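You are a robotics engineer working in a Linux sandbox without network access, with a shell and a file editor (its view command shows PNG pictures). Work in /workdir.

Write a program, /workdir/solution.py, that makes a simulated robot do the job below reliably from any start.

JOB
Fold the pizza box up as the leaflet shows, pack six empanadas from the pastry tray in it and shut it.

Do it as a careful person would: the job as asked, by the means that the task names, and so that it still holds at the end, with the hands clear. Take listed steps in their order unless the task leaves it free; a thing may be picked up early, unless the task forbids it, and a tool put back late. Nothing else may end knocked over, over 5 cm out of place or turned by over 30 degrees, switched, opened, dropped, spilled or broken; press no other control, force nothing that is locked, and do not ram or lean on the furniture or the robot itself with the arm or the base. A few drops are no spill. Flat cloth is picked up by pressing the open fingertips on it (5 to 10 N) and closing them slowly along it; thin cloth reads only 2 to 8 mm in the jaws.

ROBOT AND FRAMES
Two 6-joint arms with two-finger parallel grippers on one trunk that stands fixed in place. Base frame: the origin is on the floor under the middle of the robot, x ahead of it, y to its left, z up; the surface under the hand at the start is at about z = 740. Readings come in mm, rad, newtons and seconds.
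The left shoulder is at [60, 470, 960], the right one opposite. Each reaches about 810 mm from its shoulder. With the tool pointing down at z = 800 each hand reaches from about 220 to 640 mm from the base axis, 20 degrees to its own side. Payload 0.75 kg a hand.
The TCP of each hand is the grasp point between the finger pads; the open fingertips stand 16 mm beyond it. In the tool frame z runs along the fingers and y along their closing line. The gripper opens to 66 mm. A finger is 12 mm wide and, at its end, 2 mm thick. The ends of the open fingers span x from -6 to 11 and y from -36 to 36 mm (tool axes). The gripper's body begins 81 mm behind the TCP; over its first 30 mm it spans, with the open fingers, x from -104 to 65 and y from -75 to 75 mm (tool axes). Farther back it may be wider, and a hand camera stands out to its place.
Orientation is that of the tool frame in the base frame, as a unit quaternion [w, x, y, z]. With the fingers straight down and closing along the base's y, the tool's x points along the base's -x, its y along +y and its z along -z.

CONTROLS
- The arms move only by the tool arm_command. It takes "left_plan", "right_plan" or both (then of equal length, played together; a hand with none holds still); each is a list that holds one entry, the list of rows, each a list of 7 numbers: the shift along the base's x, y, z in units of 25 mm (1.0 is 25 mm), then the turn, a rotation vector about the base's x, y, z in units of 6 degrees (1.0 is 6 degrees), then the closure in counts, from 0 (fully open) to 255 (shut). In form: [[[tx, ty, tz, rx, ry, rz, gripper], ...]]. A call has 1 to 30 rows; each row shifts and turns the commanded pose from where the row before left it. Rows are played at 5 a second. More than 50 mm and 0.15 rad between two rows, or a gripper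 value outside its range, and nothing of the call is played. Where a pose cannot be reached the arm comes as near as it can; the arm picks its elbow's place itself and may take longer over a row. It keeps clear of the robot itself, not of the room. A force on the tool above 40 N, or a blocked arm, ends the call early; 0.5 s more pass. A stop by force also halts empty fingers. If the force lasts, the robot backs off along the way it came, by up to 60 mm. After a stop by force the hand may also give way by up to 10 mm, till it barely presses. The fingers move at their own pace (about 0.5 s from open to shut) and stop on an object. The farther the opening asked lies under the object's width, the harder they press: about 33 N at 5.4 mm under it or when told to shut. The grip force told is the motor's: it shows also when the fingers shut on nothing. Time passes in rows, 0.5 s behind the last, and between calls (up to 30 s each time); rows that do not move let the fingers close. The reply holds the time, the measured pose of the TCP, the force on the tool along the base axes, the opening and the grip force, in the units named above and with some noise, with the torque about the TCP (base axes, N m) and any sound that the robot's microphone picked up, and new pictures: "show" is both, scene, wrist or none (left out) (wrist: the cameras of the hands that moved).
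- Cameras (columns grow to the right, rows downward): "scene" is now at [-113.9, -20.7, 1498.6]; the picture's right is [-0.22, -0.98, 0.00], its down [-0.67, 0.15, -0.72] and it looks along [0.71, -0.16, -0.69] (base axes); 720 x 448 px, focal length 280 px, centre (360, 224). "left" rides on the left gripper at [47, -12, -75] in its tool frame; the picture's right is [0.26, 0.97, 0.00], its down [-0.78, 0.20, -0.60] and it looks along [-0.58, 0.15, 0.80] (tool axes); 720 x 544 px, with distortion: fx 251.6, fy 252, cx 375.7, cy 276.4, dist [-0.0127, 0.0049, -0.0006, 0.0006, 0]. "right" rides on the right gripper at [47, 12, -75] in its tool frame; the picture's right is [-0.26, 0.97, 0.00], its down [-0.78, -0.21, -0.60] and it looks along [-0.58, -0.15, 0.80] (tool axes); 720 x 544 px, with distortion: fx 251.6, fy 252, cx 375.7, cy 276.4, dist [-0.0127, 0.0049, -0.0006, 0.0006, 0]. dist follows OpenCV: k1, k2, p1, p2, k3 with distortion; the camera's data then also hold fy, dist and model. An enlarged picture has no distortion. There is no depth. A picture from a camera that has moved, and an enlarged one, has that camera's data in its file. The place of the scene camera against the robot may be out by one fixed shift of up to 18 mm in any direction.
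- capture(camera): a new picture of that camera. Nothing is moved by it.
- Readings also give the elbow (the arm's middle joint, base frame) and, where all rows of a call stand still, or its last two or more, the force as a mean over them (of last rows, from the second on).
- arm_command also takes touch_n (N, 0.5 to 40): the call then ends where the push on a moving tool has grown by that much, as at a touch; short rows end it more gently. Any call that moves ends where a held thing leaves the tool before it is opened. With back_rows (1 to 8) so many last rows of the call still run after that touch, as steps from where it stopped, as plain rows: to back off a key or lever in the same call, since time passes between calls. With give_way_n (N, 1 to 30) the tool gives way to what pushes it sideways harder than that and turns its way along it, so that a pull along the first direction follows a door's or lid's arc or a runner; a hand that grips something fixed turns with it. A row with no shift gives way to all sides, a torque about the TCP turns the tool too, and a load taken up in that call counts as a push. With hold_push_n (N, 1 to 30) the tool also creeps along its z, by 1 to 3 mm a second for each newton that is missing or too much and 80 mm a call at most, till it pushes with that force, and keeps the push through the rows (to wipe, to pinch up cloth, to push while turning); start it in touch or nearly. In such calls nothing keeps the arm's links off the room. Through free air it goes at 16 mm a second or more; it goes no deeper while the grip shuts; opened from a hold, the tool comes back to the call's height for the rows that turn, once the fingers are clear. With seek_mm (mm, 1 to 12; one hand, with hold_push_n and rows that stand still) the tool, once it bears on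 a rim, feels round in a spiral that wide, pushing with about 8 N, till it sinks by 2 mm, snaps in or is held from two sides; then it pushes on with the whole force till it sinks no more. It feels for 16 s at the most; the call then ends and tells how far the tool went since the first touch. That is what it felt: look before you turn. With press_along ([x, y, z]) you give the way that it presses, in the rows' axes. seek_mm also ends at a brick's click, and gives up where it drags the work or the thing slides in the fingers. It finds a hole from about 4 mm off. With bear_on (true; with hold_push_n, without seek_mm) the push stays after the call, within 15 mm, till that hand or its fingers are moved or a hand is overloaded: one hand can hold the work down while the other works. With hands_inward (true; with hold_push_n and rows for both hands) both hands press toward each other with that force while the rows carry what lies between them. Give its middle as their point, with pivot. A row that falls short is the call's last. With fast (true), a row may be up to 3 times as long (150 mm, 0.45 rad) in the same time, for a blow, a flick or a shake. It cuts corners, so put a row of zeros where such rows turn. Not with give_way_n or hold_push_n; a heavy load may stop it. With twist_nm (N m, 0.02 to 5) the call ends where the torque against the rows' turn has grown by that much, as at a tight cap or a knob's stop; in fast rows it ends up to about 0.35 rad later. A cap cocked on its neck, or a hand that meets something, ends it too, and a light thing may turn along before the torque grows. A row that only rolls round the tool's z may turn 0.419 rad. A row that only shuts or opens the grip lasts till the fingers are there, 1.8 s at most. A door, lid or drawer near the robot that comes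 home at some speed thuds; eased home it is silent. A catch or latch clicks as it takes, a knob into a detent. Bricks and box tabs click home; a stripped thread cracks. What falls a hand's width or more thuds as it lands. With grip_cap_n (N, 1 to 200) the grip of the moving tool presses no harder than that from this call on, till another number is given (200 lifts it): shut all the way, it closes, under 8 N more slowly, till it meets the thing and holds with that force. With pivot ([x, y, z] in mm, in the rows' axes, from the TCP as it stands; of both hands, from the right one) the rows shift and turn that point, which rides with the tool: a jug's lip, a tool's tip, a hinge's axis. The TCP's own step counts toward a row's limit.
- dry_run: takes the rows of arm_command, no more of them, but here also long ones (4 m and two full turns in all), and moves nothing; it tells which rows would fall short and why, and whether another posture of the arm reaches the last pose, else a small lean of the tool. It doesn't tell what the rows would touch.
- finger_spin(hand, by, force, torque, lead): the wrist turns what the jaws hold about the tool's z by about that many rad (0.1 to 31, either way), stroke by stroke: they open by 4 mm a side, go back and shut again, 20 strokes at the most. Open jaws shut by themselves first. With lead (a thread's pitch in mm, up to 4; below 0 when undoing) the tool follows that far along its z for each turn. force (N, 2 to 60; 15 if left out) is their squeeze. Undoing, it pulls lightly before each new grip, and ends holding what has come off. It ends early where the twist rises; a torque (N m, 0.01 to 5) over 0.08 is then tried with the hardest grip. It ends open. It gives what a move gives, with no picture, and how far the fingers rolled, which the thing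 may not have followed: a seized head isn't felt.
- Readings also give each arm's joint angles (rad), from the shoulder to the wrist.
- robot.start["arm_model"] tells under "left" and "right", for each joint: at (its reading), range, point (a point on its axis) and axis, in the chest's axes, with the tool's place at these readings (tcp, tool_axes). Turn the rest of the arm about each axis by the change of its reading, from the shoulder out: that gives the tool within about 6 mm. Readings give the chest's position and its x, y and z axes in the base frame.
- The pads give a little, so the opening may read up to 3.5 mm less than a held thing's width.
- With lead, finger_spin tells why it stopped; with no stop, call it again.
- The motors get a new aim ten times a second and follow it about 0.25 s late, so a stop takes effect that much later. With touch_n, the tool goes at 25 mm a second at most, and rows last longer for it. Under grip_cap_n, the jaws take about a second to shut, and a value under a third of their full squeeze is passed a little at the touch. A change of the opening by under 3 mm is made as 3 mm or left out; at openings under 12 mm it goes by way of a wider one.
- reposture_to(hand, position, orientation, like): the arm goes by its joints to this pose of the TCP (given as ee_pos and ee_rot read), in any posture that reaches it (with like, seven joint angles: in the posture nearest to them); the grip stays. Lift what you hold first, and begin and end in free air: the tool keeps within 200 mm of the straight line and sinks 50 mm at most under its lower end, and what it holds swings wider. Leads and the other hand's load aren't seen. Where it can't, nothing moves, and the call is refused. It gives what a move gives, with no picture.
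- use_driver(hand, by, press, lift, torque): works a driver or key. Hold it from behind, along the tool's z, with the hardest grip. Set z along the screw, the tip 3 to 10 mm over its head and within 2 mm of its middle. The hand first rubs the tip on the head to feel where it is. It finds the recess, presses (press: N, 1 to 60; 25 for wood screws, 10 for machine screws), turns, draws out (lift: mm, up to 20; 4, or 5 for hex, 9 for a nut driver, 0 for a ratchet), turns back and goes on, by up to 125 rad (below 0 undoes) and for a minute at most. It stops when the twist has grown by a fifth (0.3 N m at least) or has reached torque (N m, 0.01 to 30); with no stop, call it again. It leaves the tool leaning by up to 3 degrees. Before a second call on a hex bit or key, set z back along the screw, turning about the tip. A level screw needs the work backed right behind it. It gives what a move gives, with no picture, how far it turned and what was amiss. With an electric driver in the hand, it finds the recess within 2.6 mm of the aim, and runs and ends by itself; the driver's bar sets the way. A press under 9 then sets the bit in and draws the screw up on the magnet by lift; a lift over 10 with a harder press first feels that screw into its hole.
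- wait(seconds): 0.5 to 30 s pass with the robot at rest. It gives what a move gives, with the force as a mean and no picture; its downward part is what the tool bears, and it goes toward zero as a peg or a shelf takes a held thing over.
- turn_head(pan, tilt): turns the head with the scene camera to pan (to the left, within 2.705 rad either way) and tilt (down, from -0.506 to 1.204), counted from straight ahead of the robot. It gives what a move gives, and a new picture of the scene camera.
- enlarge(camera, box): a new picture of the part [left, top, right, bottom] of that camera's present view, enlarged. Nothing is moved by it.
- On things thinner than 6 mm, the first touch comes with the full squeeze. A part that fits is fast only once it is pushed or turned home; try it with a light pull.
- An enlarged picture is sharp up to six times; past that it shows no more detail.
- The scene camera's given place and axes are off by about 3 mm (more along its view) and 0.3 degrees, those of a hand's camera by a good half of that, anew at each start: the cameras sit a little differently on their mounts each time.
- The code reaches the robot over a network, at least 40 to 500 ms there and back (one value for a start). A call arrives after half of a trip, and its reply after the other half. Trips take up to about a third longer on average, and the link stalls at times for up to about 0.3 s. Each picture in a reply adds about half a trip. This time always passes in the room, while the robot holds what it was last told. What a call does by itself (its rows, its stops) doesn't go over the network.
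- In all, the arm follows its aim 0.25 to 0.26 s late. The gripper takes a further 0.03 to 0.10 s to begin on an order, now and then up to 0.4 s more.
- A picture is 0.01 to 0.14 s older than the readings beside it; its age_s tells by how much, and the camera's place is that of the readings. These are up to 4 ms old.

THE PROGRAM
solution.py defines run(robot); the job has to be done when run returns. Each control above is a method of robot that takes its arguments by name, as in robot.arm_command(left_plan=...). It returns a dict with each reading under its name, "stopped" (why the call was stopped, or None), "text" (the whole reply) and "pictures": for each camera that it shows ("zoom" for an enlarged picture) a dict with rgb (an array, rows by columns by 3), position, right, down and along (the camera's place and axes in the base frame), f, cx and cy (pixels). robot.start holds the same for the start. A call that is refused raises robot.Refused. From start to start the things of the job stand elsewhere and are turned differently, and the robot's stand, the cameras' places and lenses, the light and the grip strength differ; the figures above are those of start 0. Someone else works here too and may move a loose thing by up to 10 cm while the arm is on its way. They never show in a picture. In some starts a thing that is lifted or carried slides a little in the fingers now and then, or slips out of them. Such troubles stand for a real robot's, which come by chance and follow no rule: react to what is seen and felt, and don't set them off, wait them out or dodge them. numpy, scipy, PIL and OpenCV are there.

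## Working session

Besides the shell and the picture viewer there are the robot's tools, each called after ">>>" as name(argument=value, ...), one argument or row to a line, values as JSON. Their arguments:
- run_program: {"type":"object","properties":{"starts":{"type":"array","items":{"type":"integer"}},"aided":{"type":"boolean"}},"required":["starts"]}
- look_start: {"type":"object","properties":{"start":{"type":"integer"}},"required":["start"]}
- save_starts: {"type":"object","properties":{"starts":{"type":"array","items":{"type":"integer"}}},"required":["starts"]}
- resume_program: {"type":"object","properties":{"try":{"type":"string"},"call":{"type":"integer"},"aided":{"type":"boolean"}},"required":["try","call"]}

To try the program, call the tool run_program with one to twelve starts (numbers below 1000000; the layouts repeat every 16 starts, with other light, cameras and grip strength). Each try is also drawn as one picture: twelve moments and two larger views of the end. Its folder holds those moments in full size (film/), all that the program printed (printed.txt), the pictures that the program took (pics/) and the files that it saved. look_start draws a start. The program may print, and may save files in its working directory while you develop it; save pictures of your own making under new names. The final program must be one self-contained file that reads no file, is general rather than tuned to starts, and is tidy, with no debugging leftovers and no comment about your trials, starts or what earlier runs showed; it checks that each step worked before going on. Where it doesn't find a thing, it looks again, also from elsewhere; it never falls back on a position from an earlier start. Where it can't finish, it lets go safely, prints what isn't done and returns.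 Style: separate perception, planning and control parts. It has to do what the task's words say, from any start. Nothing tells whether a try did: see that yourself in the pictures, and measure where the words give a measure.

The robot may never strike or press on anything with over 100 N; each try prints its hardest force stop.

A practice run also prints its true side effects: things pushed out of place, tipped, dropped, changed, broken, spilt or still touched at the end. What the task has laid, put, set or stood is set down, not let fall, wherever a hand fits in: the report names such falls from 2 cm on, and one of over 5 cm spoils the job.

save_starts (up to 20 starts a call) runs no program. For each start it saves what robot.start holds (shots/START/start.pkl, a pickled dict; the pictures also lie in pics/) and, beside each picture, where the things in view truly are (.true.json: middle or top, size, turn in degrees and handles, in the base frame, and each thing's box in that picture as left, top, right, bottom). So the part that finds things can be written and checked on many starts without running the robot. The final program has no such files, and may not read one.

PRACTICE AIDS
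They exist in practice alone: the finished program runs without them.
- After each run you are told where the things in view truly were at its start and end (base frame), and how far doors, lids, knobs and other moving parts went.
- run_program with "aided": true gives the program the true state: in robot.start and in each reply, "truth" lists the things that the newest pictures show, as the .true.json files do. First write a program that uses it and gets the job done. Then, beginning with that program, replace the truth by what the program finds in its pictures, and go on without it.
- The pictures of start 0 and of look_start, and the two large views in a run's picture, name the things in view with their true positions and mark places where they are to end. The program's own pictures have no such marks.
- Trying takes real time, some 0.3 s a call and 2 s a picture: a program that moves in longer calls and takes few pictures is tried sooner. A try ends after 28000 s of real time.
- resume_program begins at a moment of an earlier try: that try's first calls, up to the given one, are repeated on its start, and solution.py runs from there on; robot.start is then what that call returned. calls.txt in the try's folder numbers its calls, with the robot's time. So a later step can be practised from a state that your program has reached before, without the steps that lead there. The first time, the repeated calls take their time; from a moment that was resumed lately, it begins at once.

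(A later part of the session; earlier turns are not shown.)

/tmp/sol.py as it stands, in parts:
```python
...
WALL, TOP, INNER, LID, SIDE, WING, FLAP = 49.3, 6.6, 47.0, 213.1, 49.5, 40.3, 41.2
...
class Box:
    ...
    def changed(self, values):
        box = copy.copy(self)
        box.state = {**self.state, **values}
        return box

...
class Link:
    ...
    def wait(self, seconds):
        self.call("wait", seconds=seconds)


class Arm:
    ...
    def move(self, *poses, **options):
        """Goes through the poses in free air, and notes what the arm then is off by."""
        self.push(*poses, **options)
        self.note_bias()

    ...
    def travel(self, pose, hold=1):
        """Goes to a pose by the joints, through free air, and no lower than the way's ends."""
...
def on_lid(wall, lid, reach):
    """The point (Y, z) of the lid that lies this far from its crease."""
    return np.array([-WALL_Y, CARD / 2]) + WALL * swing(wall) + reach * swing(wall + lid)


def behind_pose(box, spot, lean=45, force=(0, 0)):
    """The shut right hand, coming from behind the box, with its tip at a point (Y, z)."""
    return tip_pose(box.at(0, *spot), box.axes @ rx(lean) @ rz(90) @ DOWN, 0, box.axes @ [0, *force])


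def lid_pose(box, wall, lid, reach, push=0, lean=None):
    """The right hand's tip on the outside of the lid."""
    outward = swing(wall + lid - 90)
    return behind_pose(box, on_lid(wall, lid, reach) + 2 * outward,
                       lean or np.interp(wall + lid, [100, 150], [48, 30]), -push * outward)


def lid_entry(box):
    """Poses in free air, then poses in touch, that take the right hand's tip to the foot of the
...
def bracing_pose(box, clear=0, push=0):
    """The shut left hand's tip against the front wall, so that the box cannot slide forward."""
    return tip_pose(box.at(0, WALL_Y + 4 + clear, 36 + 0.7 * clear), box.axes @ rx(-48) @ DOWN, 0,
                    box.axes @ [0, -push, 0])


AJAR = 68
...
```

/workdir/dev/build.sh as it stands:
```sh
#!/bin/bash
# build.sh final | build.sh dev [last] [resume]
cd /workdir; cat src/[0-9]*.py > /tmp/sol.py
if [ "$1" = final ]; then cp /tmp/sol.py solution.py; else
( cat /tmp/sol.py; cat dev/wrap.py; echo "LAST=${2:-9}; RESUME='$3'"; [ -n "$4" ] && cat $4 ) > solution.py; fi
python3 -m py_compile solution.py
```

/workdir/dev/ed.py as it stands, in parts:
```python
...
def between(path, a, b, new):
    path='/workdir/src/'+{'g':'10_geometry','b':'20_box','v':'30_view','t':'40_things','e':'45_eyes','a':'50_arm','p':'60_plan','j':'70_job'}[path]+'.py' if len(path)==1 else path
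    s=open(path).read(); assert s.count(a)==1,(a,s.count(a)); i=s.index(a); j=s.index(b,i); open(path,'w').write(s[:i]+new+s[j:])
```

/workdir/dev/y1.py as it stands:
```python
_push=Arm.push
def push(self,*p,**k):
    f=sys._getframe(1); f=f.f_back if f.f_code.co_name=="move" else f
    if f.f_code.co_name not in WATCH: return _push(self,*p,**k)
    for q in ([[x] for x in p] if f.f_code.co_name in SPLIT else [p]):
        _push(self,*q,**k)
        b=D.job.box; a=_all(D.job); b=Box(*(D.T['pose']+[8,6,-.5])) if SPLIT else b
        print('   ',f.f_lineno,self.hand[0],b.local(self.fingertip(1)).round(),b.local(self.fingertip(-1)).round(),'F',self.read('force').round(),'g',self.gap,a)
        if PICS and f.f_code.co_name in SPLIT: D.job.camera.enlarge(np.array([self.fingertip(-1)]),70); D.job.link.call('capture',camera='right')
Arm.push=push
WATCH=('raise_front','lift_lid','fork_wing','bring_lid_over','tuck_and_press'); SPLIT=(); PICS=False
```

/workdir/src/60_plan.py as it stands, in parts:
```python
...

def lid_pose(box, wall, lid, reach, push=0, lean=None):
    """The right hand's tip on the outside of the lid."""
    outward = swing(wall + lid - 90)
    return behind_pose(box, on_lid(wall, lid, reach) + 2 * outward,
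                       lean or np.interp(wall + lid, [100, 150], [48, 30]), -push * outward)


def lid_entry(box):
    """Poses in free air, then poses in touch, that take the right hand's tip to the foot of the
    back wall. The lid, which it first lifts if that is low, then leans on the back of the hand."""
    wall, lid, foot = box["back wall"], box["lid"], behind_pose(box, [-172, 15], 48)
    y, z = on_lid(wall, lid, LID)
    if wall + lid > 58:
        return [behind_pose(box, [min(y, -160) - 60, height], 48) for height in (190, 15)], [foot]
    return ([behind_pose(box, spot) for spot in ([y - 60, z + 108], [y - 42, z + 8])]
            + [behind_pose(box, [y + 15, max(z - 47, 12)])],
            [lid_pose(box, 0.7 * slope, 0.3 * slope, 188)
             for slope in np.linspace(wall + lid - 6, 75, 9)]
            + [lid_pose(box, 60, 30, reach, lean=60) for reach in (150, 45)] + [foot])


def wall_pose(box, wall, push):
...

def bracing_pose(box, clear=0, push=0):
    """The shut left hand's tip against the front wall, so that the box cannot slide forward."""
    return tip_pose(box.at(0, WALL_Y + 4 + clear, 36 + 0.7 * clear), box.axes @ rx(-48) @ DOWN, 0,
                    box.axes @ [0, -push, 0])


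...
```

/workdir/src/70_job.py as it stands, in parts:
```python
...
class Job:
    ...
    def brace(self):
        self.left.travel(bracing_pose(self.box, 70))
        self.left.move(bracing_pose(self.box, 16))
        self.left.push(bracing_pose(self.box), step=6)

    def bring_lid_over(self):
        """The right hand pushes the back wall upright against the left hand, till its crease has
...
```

View /workdir/v/s.png

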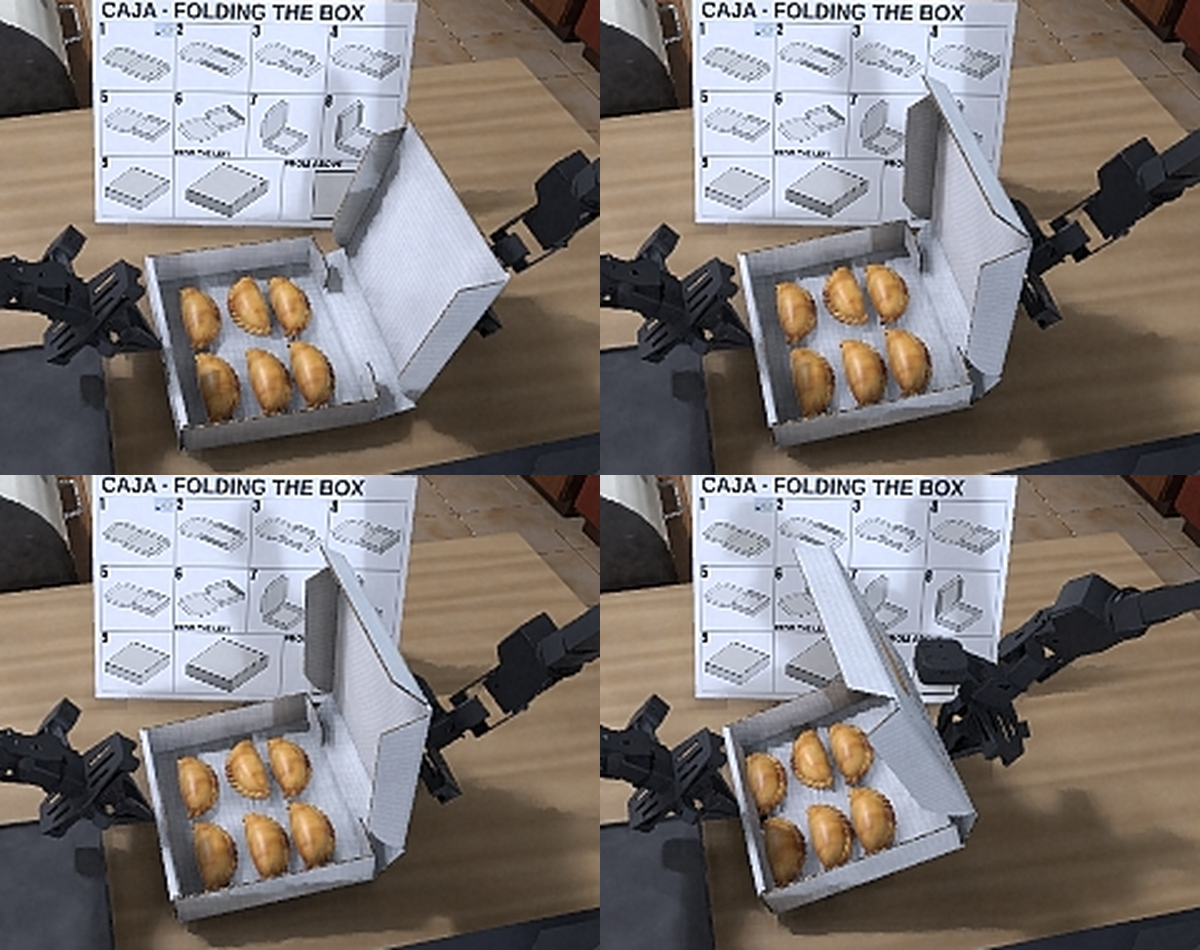

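```bash
cd /workdir; for s in 34 40 44 42 41 46 47; do echo "-- $s"; sed -n '/^CK7/,$p' runs/094_start$s/out.txt | grep -E "CK7|over|tucked|CK8" | sed 's/ ffe=[0-9]*//; s/ fs=[0-9]*//; s/ iw=[0-9]*//; s/ nfe=[0-9]*//; s/ ns=[0-9]*//; s/ wt=[0-9]*//' | cut -c1-140 | head -5; done; sed -n '/def bring_lid_over/,/def look_at_lid/p' src_094/70_job.py; sed -n '/^def behind_pose/,/^AJAR/p' src_094/60_plan.py
```

```text
-- 34
CK7 call 1070 t 2208 real 2965 bw=13 fbe=83 fw=97 f=48 fw=90 nbe=83 nw=97 [ 411.2 -215.8   -1. ]
  over bw=89 fbe=88 fw=97 f=49 fw=90 l=72 nbe=88 nw=96 [ 411.2 -216.3   -1.1]
  tucked bw=88 fbe=88 fw=96 f=86 fw=90 l=94 nbe=90 nw=96 [ 412. -223.    1.]
CK8 call 1110 t 2314 real 3124 bw=88 fbe=88 fw=96 f=86 fw=90 l=94 nbe=90 nw=96 [ 411.8 -222.8    1. ]
-- 40
CK7 call 1064 t 2495 real 3316 bw=18 fbe=85 fw=96 f=44 fw=90 l=-2 nbe=84 nw=96 [ 408.8 -209.4   -2. ]
  over bw=90 fbe=89 fw=96 f=46 fw=90 l=71 nbe=89 nw=96 [ 408.8 -209.7   -2. ]
  tucked bw=88 fbe=89 fw=96 f=86 fw=90 l=94 nbe=89 nw=95 [ 408.  -211.3   -1. ]
CK8 call 1104 t 2609 real 3525 bw=88 fbe=89 fw=96 f=86 fw=90 l=94 nbe=89 nw=95 [ 408.  -211.3   -1. ]
-- 44
CK7 call 1113 t 2279 real 3103 bw=13 fbe=86 fw=96 f=47 fw=90 l=5 nbe=83 nw=97 [ 414.2 -194.2    1. ]
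  over bw=90 fbe=88 fw=96 f=48 fw=90 l=69 nbe=88 nw=96 [ 414.3 -194.2    0.9]
  tucked bw=88 fbe=88 fw=95 f=86 fw=90 l=94 nbe=89 nw=96 [ 414.  -195.7    1.5]
   stop#1152 right hand): the force on the tool passed its limit at 42 N  bring_lid_over:1920
CK8 call 1161 t 2418 real 3287 bw=88 fbe=90 fw=95 f=86 fw=90 l=94 nbe=89 nw=96 [ 405.  -103.2   11.4]
-- 42
CK7 call 1154 t 2518 real 3298 bw=16 fbe=85 fw=96 f=48 fw=90 l=2 nbe=77 nw=96 [ 402.2 -203.    -2.2]
  over bw=47 fbe=86 fw=96 f=50 fw=90 l=50 nbe=86 nw=95 [417.2 -58.2  -3.2]
-- 41
CK7 call 997 t 2082 real 2839 bw=6 fbe=82 fw=97 f=48 fw=90 l=13 nbe=81 nw=93 [ 413.4 -221.6   -1.7]
  over bw=27 fbe=82 fw=105 f=78 fw=90 l=126 nbe=82 nw=102 [ 410.6 -298.4   -2.4]
-- 46
CK7 call 1101 t 2525 real 3234 bw=7 fbe=83 fw=95 f=46 fw=90 l=12 nbe=82 nw=96 [ 412.2 -215.4   -3. ]
  over bw=29 fbe=83 fw=102 f=72 fw=89 l=126 nbe=83 nw=104 [ 409.  -283.8   -4.1]
-- 47
CK7 call 1118 t 2282 real 3079 bw=6 fbe=82 fw=100 f=49 fw=90 l=12 nbe=81 nw=91 [ 398.4 -200.2    1.3]
  over bw=27 fbe=82 fw=100 f=62 fw=90 l=127 nbe=82 nw=105 [ 408.2 -256.2    2.6]
    def bring_lid_over(self):
        """The right hand's tip gets behind the lid and swings it over till it is ajar."""
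        arm, box = self.right, self.box
        wall, lid = box["back wall"], box["lid"]
        if wall + lid < 45:
            end = on_lid(wall, lid, LID)
            arm.travel(behind_pose(box, end + [-60, 108]))
            arm.move(behind_pose(box, end + [-42, 8]))
            arm.move(behind_pose(box, [end[0] + 15, max(end[1] - 47, 12)]))
            corners = [(wall - 10, lid), (30, 8), (60, 12), (90, 12), (90, 40), (90, AJAR)]
        else:
            arm.travel(shifted(lid_pose(box, wall, lid, 188, clear=40), 50 * UP))
            arm.move(lid_pose(box, wall, lid, 188, clear=40), lid_pose(box, wall, lid, 188, clear=8))
            corners = [(wall, lid), (90, min(lid, AJAR)), (90, AJAR)]
        angles = np.vstack([np.linspace(a, b, 5)[1:] for a, b in zip(corners, corners[1:])])
        arm.push(*(lid_pose(box, *pair, 188) for pair in angles), step=15)
        arm.move(*(lid_pose(box, 90, AJAR, reach) for reach in (160, 130, 110)), step=10)
        self.box = box.changed({"back wall": 90.0, "lid": float(AJAR)})

    def tuck_and_press(self):
        """The left hand guides the flap inside the front wall while the right presses the lid home."""
        left, right = self.left, self.right
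        left.travel(tuck_pose(self.box, self.box["flap"], -20, 45), hold=2)
        self.confirm(left, {"lid": about(AJAR, 8, 1)}, {"flap": about(self.box["flap"], 21)})
        box, flap = self.box, self.box["flap"]
        for clear in (25, 8, 2):
            left.move(tuck_pose(box, flap, clear=clear))
        for angle in (70, 80, 90, 100, 106):
            if angle > flap:
                left.push(tuck_pose(box, angle, push=min(5, (angle - 50) / 6)), step=4)
        for lid, push in ((72, 3), (76, 5), (80, 6), (83, 6)):
            right.push(lid_pose(box, 90, lid, 110, push), step=4)
        left.move(shifted(left.goal, box.axes @ [0, 12, 4]), shifted(left.goal, box.axes @ [0, 70, 70]))
        right.push(lid_pose(box, 90, 90, 110, 5), lid_pose(box, 90, 90, 110, 9), step=5, hold=3)
        right.push(lid_pose(box, 90, 90, 110), lid_pose(box, 90, 80, 110), lid_pose(box, 90, 40, 110))

    def look_at_lid(self):
def behind_pose(box, spot, lean=45, push=0):
    """The shut right hand, coming from behind the box, with its tip at a point (Y, z)."""
    return tip_pose(box.at(0, *spot), box.axes @ rx(lean) @ rz(90) @ DOWN, 0, -push * UP)


def lid_pose(box, wall, lid, reach, push=0, clear=0):
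    """The right hand's tip on the outside of the lid."""
    spot = on_lid(wall, lid, reach) + (2 + clear) * swing(wall + lid - 90)
    return behind_pose(box, spot, np.interp(wall + lid, [60, 150], [45, 30]), push)


AJAR = 68
```

```bash
cd /workdir; grep -H -E "bw=(3|4|5|6|7|8|9)[0-9] " runs/*/out.txt | grep -v -E "holding|095_|1[0-9][0-9][0-9] [rl] \[" | sed 's/ ffe=[0-9]*//; s/ fs=[0-9]*//; s/ iw=[0-9]*//; s/ nfe=[0-9]*//; s/ ns=[0-9]*//; s/ wt=[0-9]*//; s/runs.//; s/.out.txt//' | cut -c1-170 | tail -60
```

```text
047_start3:56 R [-120. -210.  172.] F [-4. -5.  1.] g 2.4 L [-128.   39.   30.] F [-1.  2. 14.] g 2.0 bw=44 fw=89 l=14 lf=101 rbe=86 rfe=90 rlw=91 rs=90 box 428,-213,741 
047_start3:72 R [-120. -157.  192.] F [-5. -6.  3.] g 2.5 L [-128.   40.   30.] F [-1.  0. 14.] g 2.0 bw=58 fw=89 l=17 lf=101 rbe=87 rfe=90 rlw=92 rs=90 box 428,-212,741 
047_start3:back R [-119. -247.  144.] F [5. 1. 1.] g 2.4 L [-128.   40.   30.] F [-1.  3. 15.] g 2.0 bw=33 fw=89 l=10 lf=101 rbe=85 rfe=90 rlw=90 rs=90 box 428,-212,742 y
051_start3:top R [-120. -157.  193.] F [-6. -6.  4.] g 3.1 L [-127.   40.   29.] F [ 3. -5. 12.] g 2.0 bw=60 fw=89 llw=95 l=13 lf=59 rbe=88 rlw=95 rs=90 box 426,-211,741 
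080_start5:  over bw=89 fbe=86 fw=96 f=52 fw=90 l=70 nbe=86 nw=95 [ 403.4 -216.3    2.9]
080_start5:  tucked bw=88 fbe=89 fw=96 f=86 fw=90 l=94 nbe=86 nw=94 [ 402.3 -215.7    3.8]
080_start5:CK8 call 329 t 2404 real 812 bw=88 fbe=89 fw=96 f=86 fw=90 l=94 nbe=89 nw=94 [ 402.5 -215.9    3.7]
093_start17:  over bw=89 fbe=87 fw=96 f=50 fw=90 l=69 nbe=88 nw=94 [ 422.4 -223.6   -2.9]
093_start17:  tucked bw=88 fbe=87 fw=96 f=86 fw=90 l=94 nbe=89 nw=93 [ 422.3 -224.3   -2.8]
093_start17:CK8 call 623 t 2650 real 1251 bw=88 fbe=87 fw=96 f=86 fw=90 l=94 nbe=89 nw=93 [ 422.4 -224.4   -2.6]
094_start34:  over bw=89 fbe=88 fw=97 f=49 fw=90 l=72 nbe=88 nw=96 [ 411.2 -216.3   -1.1]
094_start34:  tucked bw=88 fbe=88 fw=96 f=86 fw=90 l=94 nbe=90 nw=96 [ 412. -223.    1.]
094_start34:CK8 call 1110 t 2314 real 3124 bw=88 fbe=88 fw=96 f=86 fw=90 l=94 nbe=90 nw=96 [ 411.8 -222.8    1. ]
094_start40:  over bw=90 fbe=89 fw=96 f=46 fw=90 l=71 nbe=89 nw=96 [ 408.8 -209.7   -2. ]
094_start40:  tucked bw=88 fbe=89 fw=96 f=86 fw=90 l=94 nbe=89 nw=95 [ 408.  -211.3   -1. ]
094_start40:CK8 call 1104 t 2609 real 3525 bw=88 fbe=89 fw=96 f=86 fw=90 l=94 nbe=89 nw=95 [ 408.  -211.3   -1. ]
094_start42:  over bw=47 fbe=86 fw=96 f=50 fw=90 l=50 nbe=86 nw=95 [417.2 -58.2  -3.2]
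094_start44:  over bw=90 fbe=88 fw=96 f=48 fw=90 l=69 nbe=88 nw=96 [ 414.3 -194.2    0.9]
094_start44:  tucked bw=88 fbe=88 fw=95 f=86 fw=90 l=94 nbe=89 nw=96 [ 414.  -195.7    1.5]
094_start44:CK8 call 1161 t 2418 real 3287 bw=88 fbe=90 fw=95 f=86 fw=90 l=94 nbe=89 nw=96 [ 405.  -103.2   11.4]
```

```bash
cd /workdir; grep -l -i -E "tuck" runs/*/out.txt runs/*/printed.txt 2>/dev/null | head -30; for f in $(ls runs/05[2-9]*/out.txt runs/06[0-5]*/out.txt runs/05[2-9]*/printed.txt runs/06[0-5]*/printed.txt 2>/dev/null); do grep -H -E "bw=[3-9][0-9]" $f | tail -3 | sed 's/runs.//' | cut -c1-220; done; ls runs/094_start41
```

```text
runs/054_start3/out.txt
runs/080_start5/out.txt
runs/093_start17/out.txt
runs/094_start34/out.txt
runs/094_start40/out.txt
runs/094_start41/out.txt
runs/094_start42/out.txt
runs/094_start44/out.txt
runs/094_start46/out.txt
runs/094_start47/out.txt
runs/095_start41/out.txt
052_start3/out.txt:(8.5, 102, 8) [-123.   39.] [-11.  -4.] [97. 65.] [12.  9.] bw=87.1 l=88.7 lf=46.0 rlw=94.7 rs=89.4 box 430,-212,741
052_start3/out.txt:L off [-116.   39.] [-1. -3.] [172. 116.] [-5. -2.] bw=79.4 ls=89.5 l=59.2 lf=49.7 rlw=94.7 rs=89.4 box 430,-200,741
052_start3/out.txt:STOP  the force on the tool passed its limit at 40press [ 77. 117.] [-0. -0.] [172. 117.] [ 0. -0.] bw=70.6 l=57.5 lf=49.7 rlw=92.8 rs=89.4 box 433,-50,741
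055_start3/out.txt:bw=87.8 llw=94.4 ls=89.5 l=93.9 lf=85.9 rlw=94.7 rs=89.5 box 427,-207,741
calls.txt
ck0.pkl
ck1.pkl
ck2.pkl
ck3.pkl
ck4.pkl
ck5.pkl
ck6.pkl
ck7.pkl
film
film.png
log.pkl
looks.pkl
out.txt
pics
printed.txt
solution.py
```

```bash
cd /workdir; python3 - <<'E'
import sys; sys.path.insert(0,'dev'); from ed import *
between('p','def lid_entry(box):','def bracing_pose','''def lid_entry(box):
    """Poses in free air, then poses in touch, that take the right hand's tip to the foot of the
    lid. The lid, which it first lifts if that is low, then leans on the back of the hand."""
    wall, lid, foot = box["back wall"], box["lid"], behind_pose(box, [-175, 38])
    y, z = on_lid(wall, lid, LID)
    if wall + lid > 58:
        return [behind_pose(box, [min(y, -160) - 60, height]) for height in (190, 38)], [foot]
    return ([behind_pose(box, spot)
             for spot in ([y - 60, z + 108], [y - 42, z + 8], [y + 15, max(z - 47, 12)])],
            [lid_pose(box, 0.7 * slope, 0.3 * slope, 188)
             for slope in np.linspace(wall + lid - 6, 75, 9)] + [foot])


''')
sub('p','36 + 0.7 * clear','42 + 0.7 * clear')
sub('p','''def lid_pose(box, wall, lid, reach, push=0, lean=None):''','''def lid_pose(box, wall, lid, reach, push=0):''')
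sub('p','''lean or np.interp(wall + lid, [100, 150], [48, 30]), -push * outward)''','''np.interp(wall + lid, [100, 150], [45, 30]), -push * outward)''')
between('j','    def bring_lid_over(self):','    def tuck_and_press','''    def bring_lid_over(self):
        """The right hand pushes on the lid close to its crease, so that the back wall is what gives,
        till that stands upright. Its tip then slides outward and swings the lid over till it is ajar.
        """
        left, right, box = self.left, self.right, self.box
        self.brace()
        (first, *free), touching = lid_entry(box)
        right.travel(first)
        for pose in free:
            right.move(pose)
        right.push(*touching, step=15)
        left.push(bracing_pose(box, push=5))
        right.push(*(lid_pose(box, *values) for values in (
            (18, 60, 22, 4), (32, 60, 22, 6), (46, 60, 22, 8), (70, 50, 30, 8))), step=5)
        left.push(bracing_pose(box, push=9))
        right.push(lid_pose(box, 90, 38, 36, 11), step=5)
        self.link.wait(20)
        right.push(lid_pose(box, 90, 50, 50, 8), step=5)
        left.push(bracing_pose(box, push=4))
        right.push(lid_pose(box, 90, AJAR - 8, 62, 5), lid_pose(box, 90, AJAR - 3, 75, 3), step=5)
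        self.box = box.changed({"back wall": 90.0, "lid": float(AJAR)})

''')
E
sed -n '/def bring_lid_over/,/def tuck_and/p' src/70_job.py | tail -4; grep -n "wall_pose" src/*.py
cat > dev/s.sh <<'E'
cut -c1-260 /workdir/runs/$1/out.txt | sed -n "/${2:-==}/,\$p" | sed 's/ ffe=[0-9]*//; s/ fs=[0-9]*//; s/ iw=[0-9]*//; s/ nfe=[0-9]*//; s/ ns=[0-9]*//; s/ wt=[0-9]*//; s/\(\[[-0-9. ]*\]\) \1/\1/; s/  */ /g'
E
bash dev/build.sh dev 8 /workdir/runs/094_start41/ck7.pkl dev/y1.py
```

```text
        right.push(lid_pose(box, 90, AJAR - 8, 62, 5), lid_pose(box, 90, AJAR - 3, 75, 3), step=5)
        self.box = box.changed({"back wall": 90.0, "lid": float(AJAR)})

    def tuck_and_press(self):
```

>>> resume_program(
  try="094_start41",
  call=997,
  aided=true,
)

```text
start 41: the program ran to its end; ended at 2385 s after 94 calls; force stops 4, the hardest at 50 N; side effects: none; picture: runs/096_start41/film.png
truly, at the start (base frame, mm): pizza box middle [373.0, -314.0, 741.0], turned 172.0 degrees; empanada middle [408.0, 30.0, 758.0], turned -97.0 degrees; pizza box inside top [373.0, -315.0, 743.0], turned 172.0 degrees; empanada middle [414.0, 146.0, 758.0], turned -91.0 degrees; empanada middle [248.0, 155.0, 758.0], turned -89.0 degrees; empanada middle [325.0, 34.0, 758.0], turned -90.0 degrees; empanada middle [331.0, 150.0, 758.0], turned -95.0 degrees; empanada middle [242.0, 39.0, 758.0], turned -96.0 degrees; pastry tray middle [328.0, 92.0, 746.0], turned -93.0 degrees; pizza box front wall middle [392.0, -179.0, 741.0], turned to -0.0 degrees (shut 90.0, open 0.0); pizza box wall top middle [396.0, -151.0, 741.0], turned to -0.0 degrees (shut 90.0, open 0.0); pizza box right front ear middle [243.0, -157.0, 741.0], turned to 0.0 degrees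 (shut 90.0, open 0.0); pizza box inner wall middle [400.0, -124.0, 741.0], turned to 0.0 degrees (shut 90.0, open 0.0); pizza box right side middle [224.0, -293.0, 741.0], turned to 0.0 degrees (shut 90.0, open 0.0); pizza box left front ear middle [542.0, -198.0, 741.0], turned to 0.0 degrees (shut 90.0, open 0.0); pizza box left side middle [523.0, -335.0, 741.0], turned to 0.0 degrees (shut 90.0, open 0.0)
truly, at the end (base frame, mm): pizza box middle [416.0, -228.0, 741.0], turned 179.0 degrees; empanada middle [465.0, -291.0, 757.0], turned 179.0 degrees; pizza box inside top [416.0, -230.0, 743.0], turned 179.0 degrees; empanada middle [358.0, -287.0, 757.0], turned 177.0 degrees; empanada middle [472.0, -235.0, 757.0], turned 2.0 degrees; empanada middle [357.0, -233.0, 757.0], turned 179.0 degrees; empanada middle [467.0, -173.0, 757.0], turned 179.0 degrees; empanada middle [362.0, -171.0, 757.0], turned 177.0 degrees; pizza box lid flap middle [412.0, -557.0, 893.0], turned to 60.2 degrees (shut 90.0, open 0.0); pizza box right lid wing middle [292.0, -464.0, 827.0], turned to 93.3 degrees (shut 90.0, open 0.0); pizza box lid middle [413.0, -474.0, 809.0], turned to 32.6 degrees (shut 90.0, open 0.0); pizza box left lid wing middle [533.0, -467.0, 827.0], turned to 97.0 degrees (shut 90.0, open 0.0); pizza box right back ear middle [315.0, -339.0, 766.0], turned to 81.7 degrees (shut 90.0, open 0.0)
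truly, parts that move: pizza box front wall turns from 90 (shut) to 0 (open) degrees: -0 at the start, -0 to 90.2 on the way, 89.4 at the end; pizza box wall top turns from 90 (shut) to 0 (open) degrees: -0 at the start, -0 to 83.4 on the way, 83.4 at the end; pizza box right front ear turns from 90 (shut) to 0 (open) degrees: 0 at the start, 0 to 90.5 on the way, 89.6 at the end; pizza box inner wall turns from 90 (shut) to 0 (open) degrees: 0 at the start, 0 to 96.1 on the way, 95.7 at the end; pizza box right side turns from 90 (shut) to 0 (open) degrees: 0 at the start, 0 to 89 on the way, 89 at the end; pizza box left front ear turns from 90 (shut) to 0 (open) degrees: 0 at the start, 0 to 0 on the way, 0 at the end; pizza box left side turns from 90 (shut) to 0 (open) degrees: 0 at the start, 0 to 89.2 on the way, 89.1 at the end; pizza box right back ear turns from 90 (shut) to 0 (open) degrees: 81.4 at the start, 81.4 to 81.8 on the way, 81.7 at the end
```

```bash
cd /workdir; bash dev/s.sh 096_start41
```

```text
== shutting the lid
 1943 r [ 0. -405. 83.] F [ 1. -2. 2.] g 0.0 bw=6 fbe=82 fw=97 f=48 fw=90 l=12 nbe=81 nw=93 [ 413.4 -221.6 -1.7]
 1943 r [ 0. -348. 27.] F [ 2. -2. 2.] g 0.0 bw=6 fbe=82 fw=97 f=48 fw=90 l=12 nbe=81 nw=93 [ 413.4 -221.6 -1.7]
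 stop#12 right hand): the force on the tool passed its limit at 50 N bring_lid_over:1944
 look#24 405,-219,-1 e[-9.5 4.1 0.3] s0.52 bw=10/19 l=20/26 WRONG
 1943 r [ 0. -387. 124.] F [ 1. -2. 2.] g 0.0 bw=19 fbe=82 fw=97 f=60 fw=89 l=26 nbe=81 nw=93 [ 414.6 -222.9 -1.3]
 1943 r [ 1. -332. 68.] F [ 1. -1. 3.] g 0.0 bw=19 fbe=82 fw=97 f=60 fw=89 l=26 nbe=81 nw=93 [ 414.6 -222.9 -1.3]
 stop#35 right hand): the force on the tool passed its limit at 50 N bring_lid_over:1944
 look#47 406,-221,-1 e[-9.7 3.7 0.3] s0.53 bw=8/17 l=26/30 WRONG
 1943 r [ -0. -379. 137.] F [-0. -1. 2.] g 0.0 bw=17 fbe=82 fw=97 f=60 fw=89 l=30 nbe=82 nw=93 [ 415.3 -224.9 -0.9]
 1943 r [ 1. -324. 80.] F [ 1. -1. 1.] g 0.0 bw=17 fbe=82 fw=97 f=60 fw=89 l=30 nbe=82 nw=93 [ 415.3 -224.9 -0.9]
 stop#58 right hand): the force on the tool passed its limit at 49 N bring_lid_over:1944
 look#70 406,-222,-0 e[-9.6 4. 0.4] s0.55 bw=8/16 l=28/32 WRONG
 1943 r [ -0. -377. 141.] F [ 2. -1. 2.] g 0.0 bw=16 fbe=82 fw=97 f=60 fw=90 l=32 nbe=82 nw=93 [ 415.7 -226.4 -0.7]
 1943 r [ -1. -319. 83.] F [ 1. -1. 1.] g 0.0 bw=16 fbe=82 fw=97 f=60 fw=90 l=32 nbe=82 nw=93 [ 415.7 -226.4 -0.7]
 stop#81 right hand): the force on the tool passed its limit at 45 N bring_lid_over:1944
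 look#93 406,-224,-0 e[-9.5 4.1 0.3] s0.55 bw=9/16 l=26/33 
FAILED Failure('the lid does not stay shut') ['shut:1991', 'insist:2074', 'insist:1554'] bw=16 fbe=82 fw=97 f=60 fw=89 l=33 nbe=82 nw=93 [ 415.7 -228.4 -0.7]
END real 366 cpu 27
```

```bash
cd /workdir; sed -n '/^class View/,$p' src/30_view.py; cat dev/rp.py
```

```text
class View:
    """A picture with its camera. Its tone is high on white card, low on wood and cut edges."""

    def __init__(self, picture, fixed=False):
        self.fixed = fixed
        self.position = np.array(picture["position"], float)
        self.axes = np.array([picture[name] for name in ("right", "down", "along")], float).T
        self.focal = np.array([picture["f"], picture.get("fy", picture["f"])], float)
        self.centre = np.array([picture["cx"], picture["cy"]], float)
        self.dist = np.array(picture.get("dist", np.zeros(5)), float)
        rgb = cv2.GaussianBlur(picture["rgb"].astype(np.float32), (0, 0), 0.6)
        red, blue = np.log(rgb[..., 0] + 8), np.log(rgb[..., 2] + 8)
        self.chroma = blue - red
        self.tone = blue - 0.6 * red
        self.bright = rgb.max(axis=2) / np.percentile(rgb.max(axis=2), 92)
        square = np.ones((7, 7), np.uint8)
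        white = np.median(self.chroma[(self.bright > 0.8) & (self.chroma > WARM)].tolist() or [0])
        grey = cv2.blur(self.chroma, (5, 5)) - white > np.interp(self.bright, *ROBOT_CHROMA)
        robot = cv2.morphologyEx(grey.astype(np.uint8), cv2.MORPH_OPEN, square)
        self.hidden = cv2.dilate(robot, square)

    def moved(self, error):
        """The same picture, from a camera shifted by error[:3] and turned by error[3:]."""
        view = copy.copy(self)
        view.position = self.position + error[:3]
        view.axes = rotation(np.radians(error[3:])) @ self.axes
        return view

    def project(self, points):
        local = (points - self.position) @ self.axes
        x, y = np.moveaxis(local[..., :2] / np.maximum(local[..., 2:], 1e-3), -1, 0)
        k1, k2, p1, p2, _ = self.dist
        r2 = np.minimum(x * x + y * y, 5.0)
        gain = 1 + k1 * r2 + k2 * r2 * r2
        return self.centre + self.focal * np.stack(
            [x * gain + 2 * p1 * x * y + p2 * (r2 + 2 * x * x),
             y * gain + 2 * p2 * x * y + p1 * (r2 + 2 * y * y)], axis=-1)

    def onto(self, points, z):
        """Where the lines of sight through these points meet the level z."""
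        rays = points - self.position
        return self.position + rays * (z - self.position[2]) / np.minimum(rays[..., 2:], -1e-3)

    def shows(self, points):
        """Which points lie in the picture, clear of the robot's dark parts."""
        clear = self.sample(self.hidden, self.project(points), 1, 0) == 0
        clear &= (points - self.position) @ self.axes[:, 2] > 30
        return clear & (self.onto(points, TABLE)[..., 0] > PLATE_SHADOW) if self.fixed else clear

    def sample(self, image, pixels, outside=0.0, order=1):
        return map_coordinates(image, [pixels[..., 1], pixels[..., 0]], order=order, cval=outside)


def outward(mapping, points, along, out):
    """Outward normals of edges in a plane image of them, and how that image scales across them."""
    spot = mapping(points)
    tangent = mapping(points + 0.5 * along) - spot
    normal = np.c_[tangent[:, 1], -tangent[:, 0]] / (norm(tangent, axis=1)[:, None] + 1e-9)
    scale = 2 * np.sum((mapping(points + 0.5 * out) - spot) * normal, axis=1)
    return normal * np.sign(scale)[:, None], abs(scale) + 1e-9


def table_grid(centre, half, pitch, z):
    """Level grid of points; rows run along y and columns along x."""
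    steps = pitch * np.arange(-int(half / pitch), int(half / pitch) + 1)
    x, y = np.meshgrid(centre[0] + steps, centre[1] + steps)
    return np.stack([x, y, np.full(x.shape, z)], axis=-1)


class Edges:
    """The points at which a view should show white card ending: against the table, or at
    either rim of one of its brown cut edges."""

    def __init__(self, box, view, clear=2.5):
        frames = box.frames()
        parts = []
        for i, ((name, p), (turn, shift)) in enumerate(zip(PANELS.items(), frames)):
            if box.encloses(name):
                continue
            rays = (view.position - shift) @ turn - np.c_[p.points, np.full(len(p.cut), CARD / 2)]
            size, facing = norm(rays, axis=1), np.sign(rays[:, 2:])
            width = CARD * np.sum(rays[:, :2] * p.normals, axis=1) / size ** 2 * view.focal[0]
            band, face = p.cut & (width > 1.2), abs(rays[:, 2]) / size > 0.15
            out, across = p.normals @ turn[:, :2].T, facing * turn[:, 2]
            near, far = (np.c_[p.points, CARD / 2 * (1 + side * facing)] for side in (1, -1))
            for flat, way, chosen, behind in (
                    (near, out, face & ~band, -1), (near, -across, face & band, 0),
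                    (near, -across, band & ~face, 1), (far, across, band, 1)):
                parts.append(np.c_[np.tile([i, behind], (len(flat), 1)), flat, way,
                                   np.cross(out, turn[:, 2])][chosen])
        parts = np.vstack(parts)
        self.view, self.panel, behind = view, parts[:, 0].astype(int), parts[:, 1]
        self.flat, out, along = np.hsplit(parts[:, 2:], 3)
        points = self.points(box)
        normal, scale = outward(view.project, points, along, out)
        beside = points - out * (behind * np.minimum(clear / scale, 25))[:, None]
        backed = np.isfinite(self.cover(beside, frames, view, 0.0))
        keep = (self.cover(points, frames, view, 1.0) > 0.985) & (backed * behind >= 0)
        keep &= (backed | (behind <= 0)) & ((points - view.position) @ view.axes[:, 2] > 30)
        self.unmasked = tuple(part[keep & (behind <= 0)] for part in (points, along, out))
        keep &= view.shows(points)
        self.panel, self.flat = self.panel[keep], self.flat[keep]
        self.pixels, self.normal = view.project(points[keep]), normal[keep]

    def cover(self, points, frames, view, margin):
        """Share of the way from the camera to each point at which another panel is met."""
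        nearest = np.full(len(points), np.inf)
        for i, (p, (turn, shift)) in enumerate(zip(PANELS.values(), frames)):
            eye, rays = (view.position - shift) @ turn, (points - view.position) @ turn
            share = (CARD / 2 - eye[2]) / np.where(rays[:, 2] == 0, 1e-9, rays[:, 2])
            spot = eye[:2] + share[:, None] * rays[:, :2]
            met = (spot @ p.bounds.T < p.limits + margin).all(axis=1) & (share > 0)
            nearest = np.where(met & (self.panel != i), np.minimum(nearest, share), nearest)
        return nearest

    def points(self, box):
        turns, shifts = (np.array(part)[self.panel] for part in zip(*box.frames()))
        return np.einsum("nij,nj->ni", turns, self.flat) + shifts

    def search(self, reach):
        """Offset and strength of the best fall in tone within reach, along each normal."""
        offsets = np.arange(-reach - 1.5, reach + 1.6, 0.5)
        line = self.pixels[:, None] + offsets[:, None] * self.normal[:, None]
        tone = self.view.sample(self.view.tone, line)
        fall = tone[:, :-4] - tone[:, 4:]
        fall[self.view.sample(self.view.hidden, line, 1, 0)[:, 2:-2] > 0] = 0
        offsets = offsets[2:-2]
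        best = 1 + np.argmax((fall * (1 - 0.4 * (offsets / (reach + 1)) ** 2))[:, 1:-1], axis=1)
        before, peak, after = (fall[np.arange(len(best)), best + k] for k in (-1, 0, 1))
        fine = 0.25 * (before - after) / np.minimum(before - 2 * peak + after, -1e-6)
        return offsets[best] + np.clip(fine, -0.5, 0.5), peak * (peak >= np.maximum(before, after))

    def support(self, reach=1.5):
        """For each point, from 0 to 1, how well the picture shows an edge there."""
        return np.clip(self.search(reach)[1] / STEP - 0.5, 0, 1)

    def proof(self, reach):
        """The same, leaving out the edges of mere shade, across which the colour stays."""
        offsets, fall = self.search(reach)
        inside, outside = (self.view.sample(self.view.chroma,
                                            self.pixels + (offsets[:, None] + side) * self.normal)
                           for side in (-1, 1))
        return np.clip(np.minimum(fall, 3.2 * (inside - outside)) / STEP - 0.5, 0, 1)


def fit(box, views, names, slack, reaches=(12, 6, 3, 2)):
    """Fits the named values of the box, and the views' cameras, to the edges in the pictures.

    slack holds, for each view, None or how far its camera may be out (mm, degrees).
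    """
    loose = [i for i, s in enumerate(slack) if s]
    spread = np.hstack([[30.0] * len(names), *(np.repeat(slack[i], 3) for i in loose)])
    start = np.array([box[name] for name in names])

    def unpack(x):
        errors = dict(zip(loose, x[len(names):].reshape(-1, 6)))
        return (box.changed(dict(zip(names, start + x[:len(names)]))),
                [view.moved(errors[i]) if i in errors else view for i, view in enumerate(views)])

    x = np.zeros(len(spread))
    for reach in reaches:
        trial, cameras = unpack(x)
        edges = [Edges(trial, view, max(2.5, reach / 2)) for view in cameras]
        found = [e.search(reach) for e in edges]

        def misfit(x):
            trial, cameras = unpack(x)
            return np.concatenate([
                (np.sum((view.project(e.points(trial)) - e.pixels) * e.normal, axis=1) - offset)
                [strength > STEP] for view, e, (offset, strength) in zip(cameras, edges, found)])

        error = misfit(x)
        slope = np.stack([(misfit(x + 0.01 * unit) - error) / 0.01 for unit in np.eye(len(x))], 1)
        step = np.zeros(len(x))
        for width in np.geomspace(reach, max(0.5, reach / 5), 5):
            weight = 0.2 / (1 + ((error + slope @ step) / width) ** 2) / max(0.5, reach / 5) ** 2
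            step = -np.linalg.solve(slope.T @ (weight[:, None] * slope) + np.diag(spread ** -2),
                                    slope.T @ (weight * error) + x / spread ** 2)
        x = x + step
    return unpack(x)


def four_ways(vectors):
    """The parts of plane vectors along +x, +y, -x and -y."""
    return np.maximum(np.concatenate([vectors, -vectors], axis=-1), 0)


def slide(box, view, radius, turn, pitch=4.0):
    """The box, slid and turned over the table to where its outline meets the view's edges:
    a few different places, the best one first."""
    level, size = TABLE + CARD, 480.0
    grid = table_grid(box.origin, size + radius, pitch, level)
    tone = view.sample(view.tone, view.project(grid))
    valid = cv2.erode(view.shows(grid).astype(np.uint8), np.ones((3, 3), np.uint8))
    fall = -np.dstack(np.gradient(tone)[::-1]) * valid[..., None]
    fall = cv2.GaussianBlur(four_ways(fall / (norm(fall, axis=2, keepdims=True) + STEP)), (0, 0), 1.2)
    cells = int(size / pitch)
    peaks = []
    for change in np.arange(-turn, turn + 0.1, 2.0):
        trial = box.changed({"yaw": wrap(box["yaw"] + change)})
        points, along, out = Edges(trial, view).unmasked
        normal, _ = outward(lambda p: view.onto(p, level)[:, :2], points, along, out)
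        cell = np.round((view.onto(points, level) - box.origin)[:, :2] / pitch).astype(int)
        inside = (abs(cell) <= cells).all(axis=1)
        stencil = np.zeros((2 * cells + 1, 2 * cells + 1, 4), np.float32)
        np.add.at(stencil, tuple((cell[inside] + cells).T[::-1]), four_ways(normal[inside]))
        match = cv2.matchTemplate(fall.astype(np.float32), stencil, cv2.TM_CCORR)
        for _ in range(5):
            _, score, _, (column, row) = cv2.minMaxLoc(match)
            x, y, _ = grid[row + cells, column + cells]
            peaks.append((score, trial.changed({"x": x, "y": y})))
            cv2.circle(match, (column, row), 3, -1e9, -1)
    places = []
    for _, place in sorted(peaks, key=lambda peak: -peak[0]):
        if all(norm(place.origin - other.origin) > 9 for other in places):
            places.append(place)
    return places[:9]


def drift(before, after):
    """How far the front or the lid of the box lies from where it lay."""
    return max(norm(after.at(0, y, 0) - before.at(0, y, 0)) for y in (110, -290))


def locate(box, view, radius, turn):
    """The box where a view from the head shows it, up to so far from where it was."""
    def settled(place):
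        return fit(place, [view], PLACE, [None], (8, 4, 2))[0]

    places = [settled(box)]
    if agreement(places[0], view) < 0.65 or drift(box, places[0]) > 3:
        places += map(settled, slide(box, view, radius, turn))
    return max(places, key=lambda place: evidence(place, [view]))


def evidence(box, views, reach=2.5):
    """Edge points that the views bear out, less a share of those that they should and do not."""
    return sum(np.sum(Edges(box, view).proof(reach) - 0.35) for view in views)


def likeliest(box, views, choices):
    """The box as it is, or with that one of the choices of values which the views bear out best."""
    return max((box.changed(values) for values in [{}, *choices]), key=lambda b: evidence(b, views))


def agreement(box, view):
    """Share of the box's edges in sight that the view shows; 0 where too few are in sight."""
    support = Edges(box, view).support()
    return support.mean() if len(support) >= 25 else 0.0


# offline replay of looks
from data import *
import types, time
G=src(); globals().update({k:v for k,v in G.items() if not k.startswith('__')})
_m=types.ModuleType('sol'); _m.__dict__.update(G); sys.modules['sol']=_m
np.set_printoptions(precision=1,suppress=True,linewidth=200)
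class Look: pass
def runpath(r): return r if r.startswith('/') else '/workdir/runs/'+r
def files(run):
    """call number -> picture file"""
    log=pickle.load(open(run+'/log.pkl','rb')); F={}
    for f in sorted(glob.glob(run+'/pics/*.json'),key=lambda f:int(f.split('/')[-1].split('_')[0])):
        if 'true' in f or f.split('/')[-1].startswith('000_'): continue
        F.setdefault(f.split('_')[-1][:-5],[]).append(f[:-5]+'.png')
    want={}
    for j,(n,k,r,P) in enumerate(log):
        for cam in P: want.setdefault(cam,[]).append(j+1)
    out={}
    for cam,js in want.items():
        fs=F.get(cam,[]); fs=fs[len(fs)-len(js):] if len(fs)>len(js) else fs
        out.update(zip(js,fs))
    return log,out
def looks(run):
    run=runpath(run); log,F=files(run); L={}
    for n,b0,b1,err,w,T,*rest in pickle.load(open(run+'/looks.pkl','rb')):
        l=Look(); l.n=n; l.run=run; l.before=Box(0,0,0).changed(b0); l.after=Box(0,0,0).changed(b1); l.T=T; l.err=err; l.w=w; l.rest=rest
        l.sf=F.get(n-1 if w else n); l.wf=F.get(n) if w else None; l.log=log
        if 'pose' in T: l.true=Box(*T['pose']).changed({k:v for k,v in T.items() if k!='pose'})
        L[n]=l
    return L
def views(l):
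    s=View(loadpic(l.sf),True).moved(l.err); w=None
    if l.w: w=View(loadpic(l.wf)); w.position,w.axes=l.w
    return s,w
def draw(box,v,f,reach=1.5,gain=1):
    im=np.ascontiguousarray(np.clip(loadpic(f)['rgb'][...,::-1]*float(gain),0,255).astype(np.uint8)); e=Edges(box,v); s=e.support(reach)
    for p,k in zip(e.pixels,s): cv2.circle(im,tuple(int(round(a*4)) for a in p),5,(0,200,0) if k>.5 else (0,0,255),-1,shift=2)
    return im
def save(ims,cols=2,w=720):
    ims=[cv2.resize(i,(w,int(i.shape[0]*w/i.shape[1])),interpolation=cv2.INTER_AREA) for i in ims]; h=max(i.shape[0] for i in ims)
    ims=[np.pad(i,((0,h-i.shape[0]),(0,0),(0,0))) for i in ims]; ims+=[ims[0]*0]*(-len(ims)%cols)
    cv2.imwrite('/workdir/v/s.png',np.vstack([np.hstack(ims[i:i+cols]) for i in range(0,len(ims),cols)]))
```

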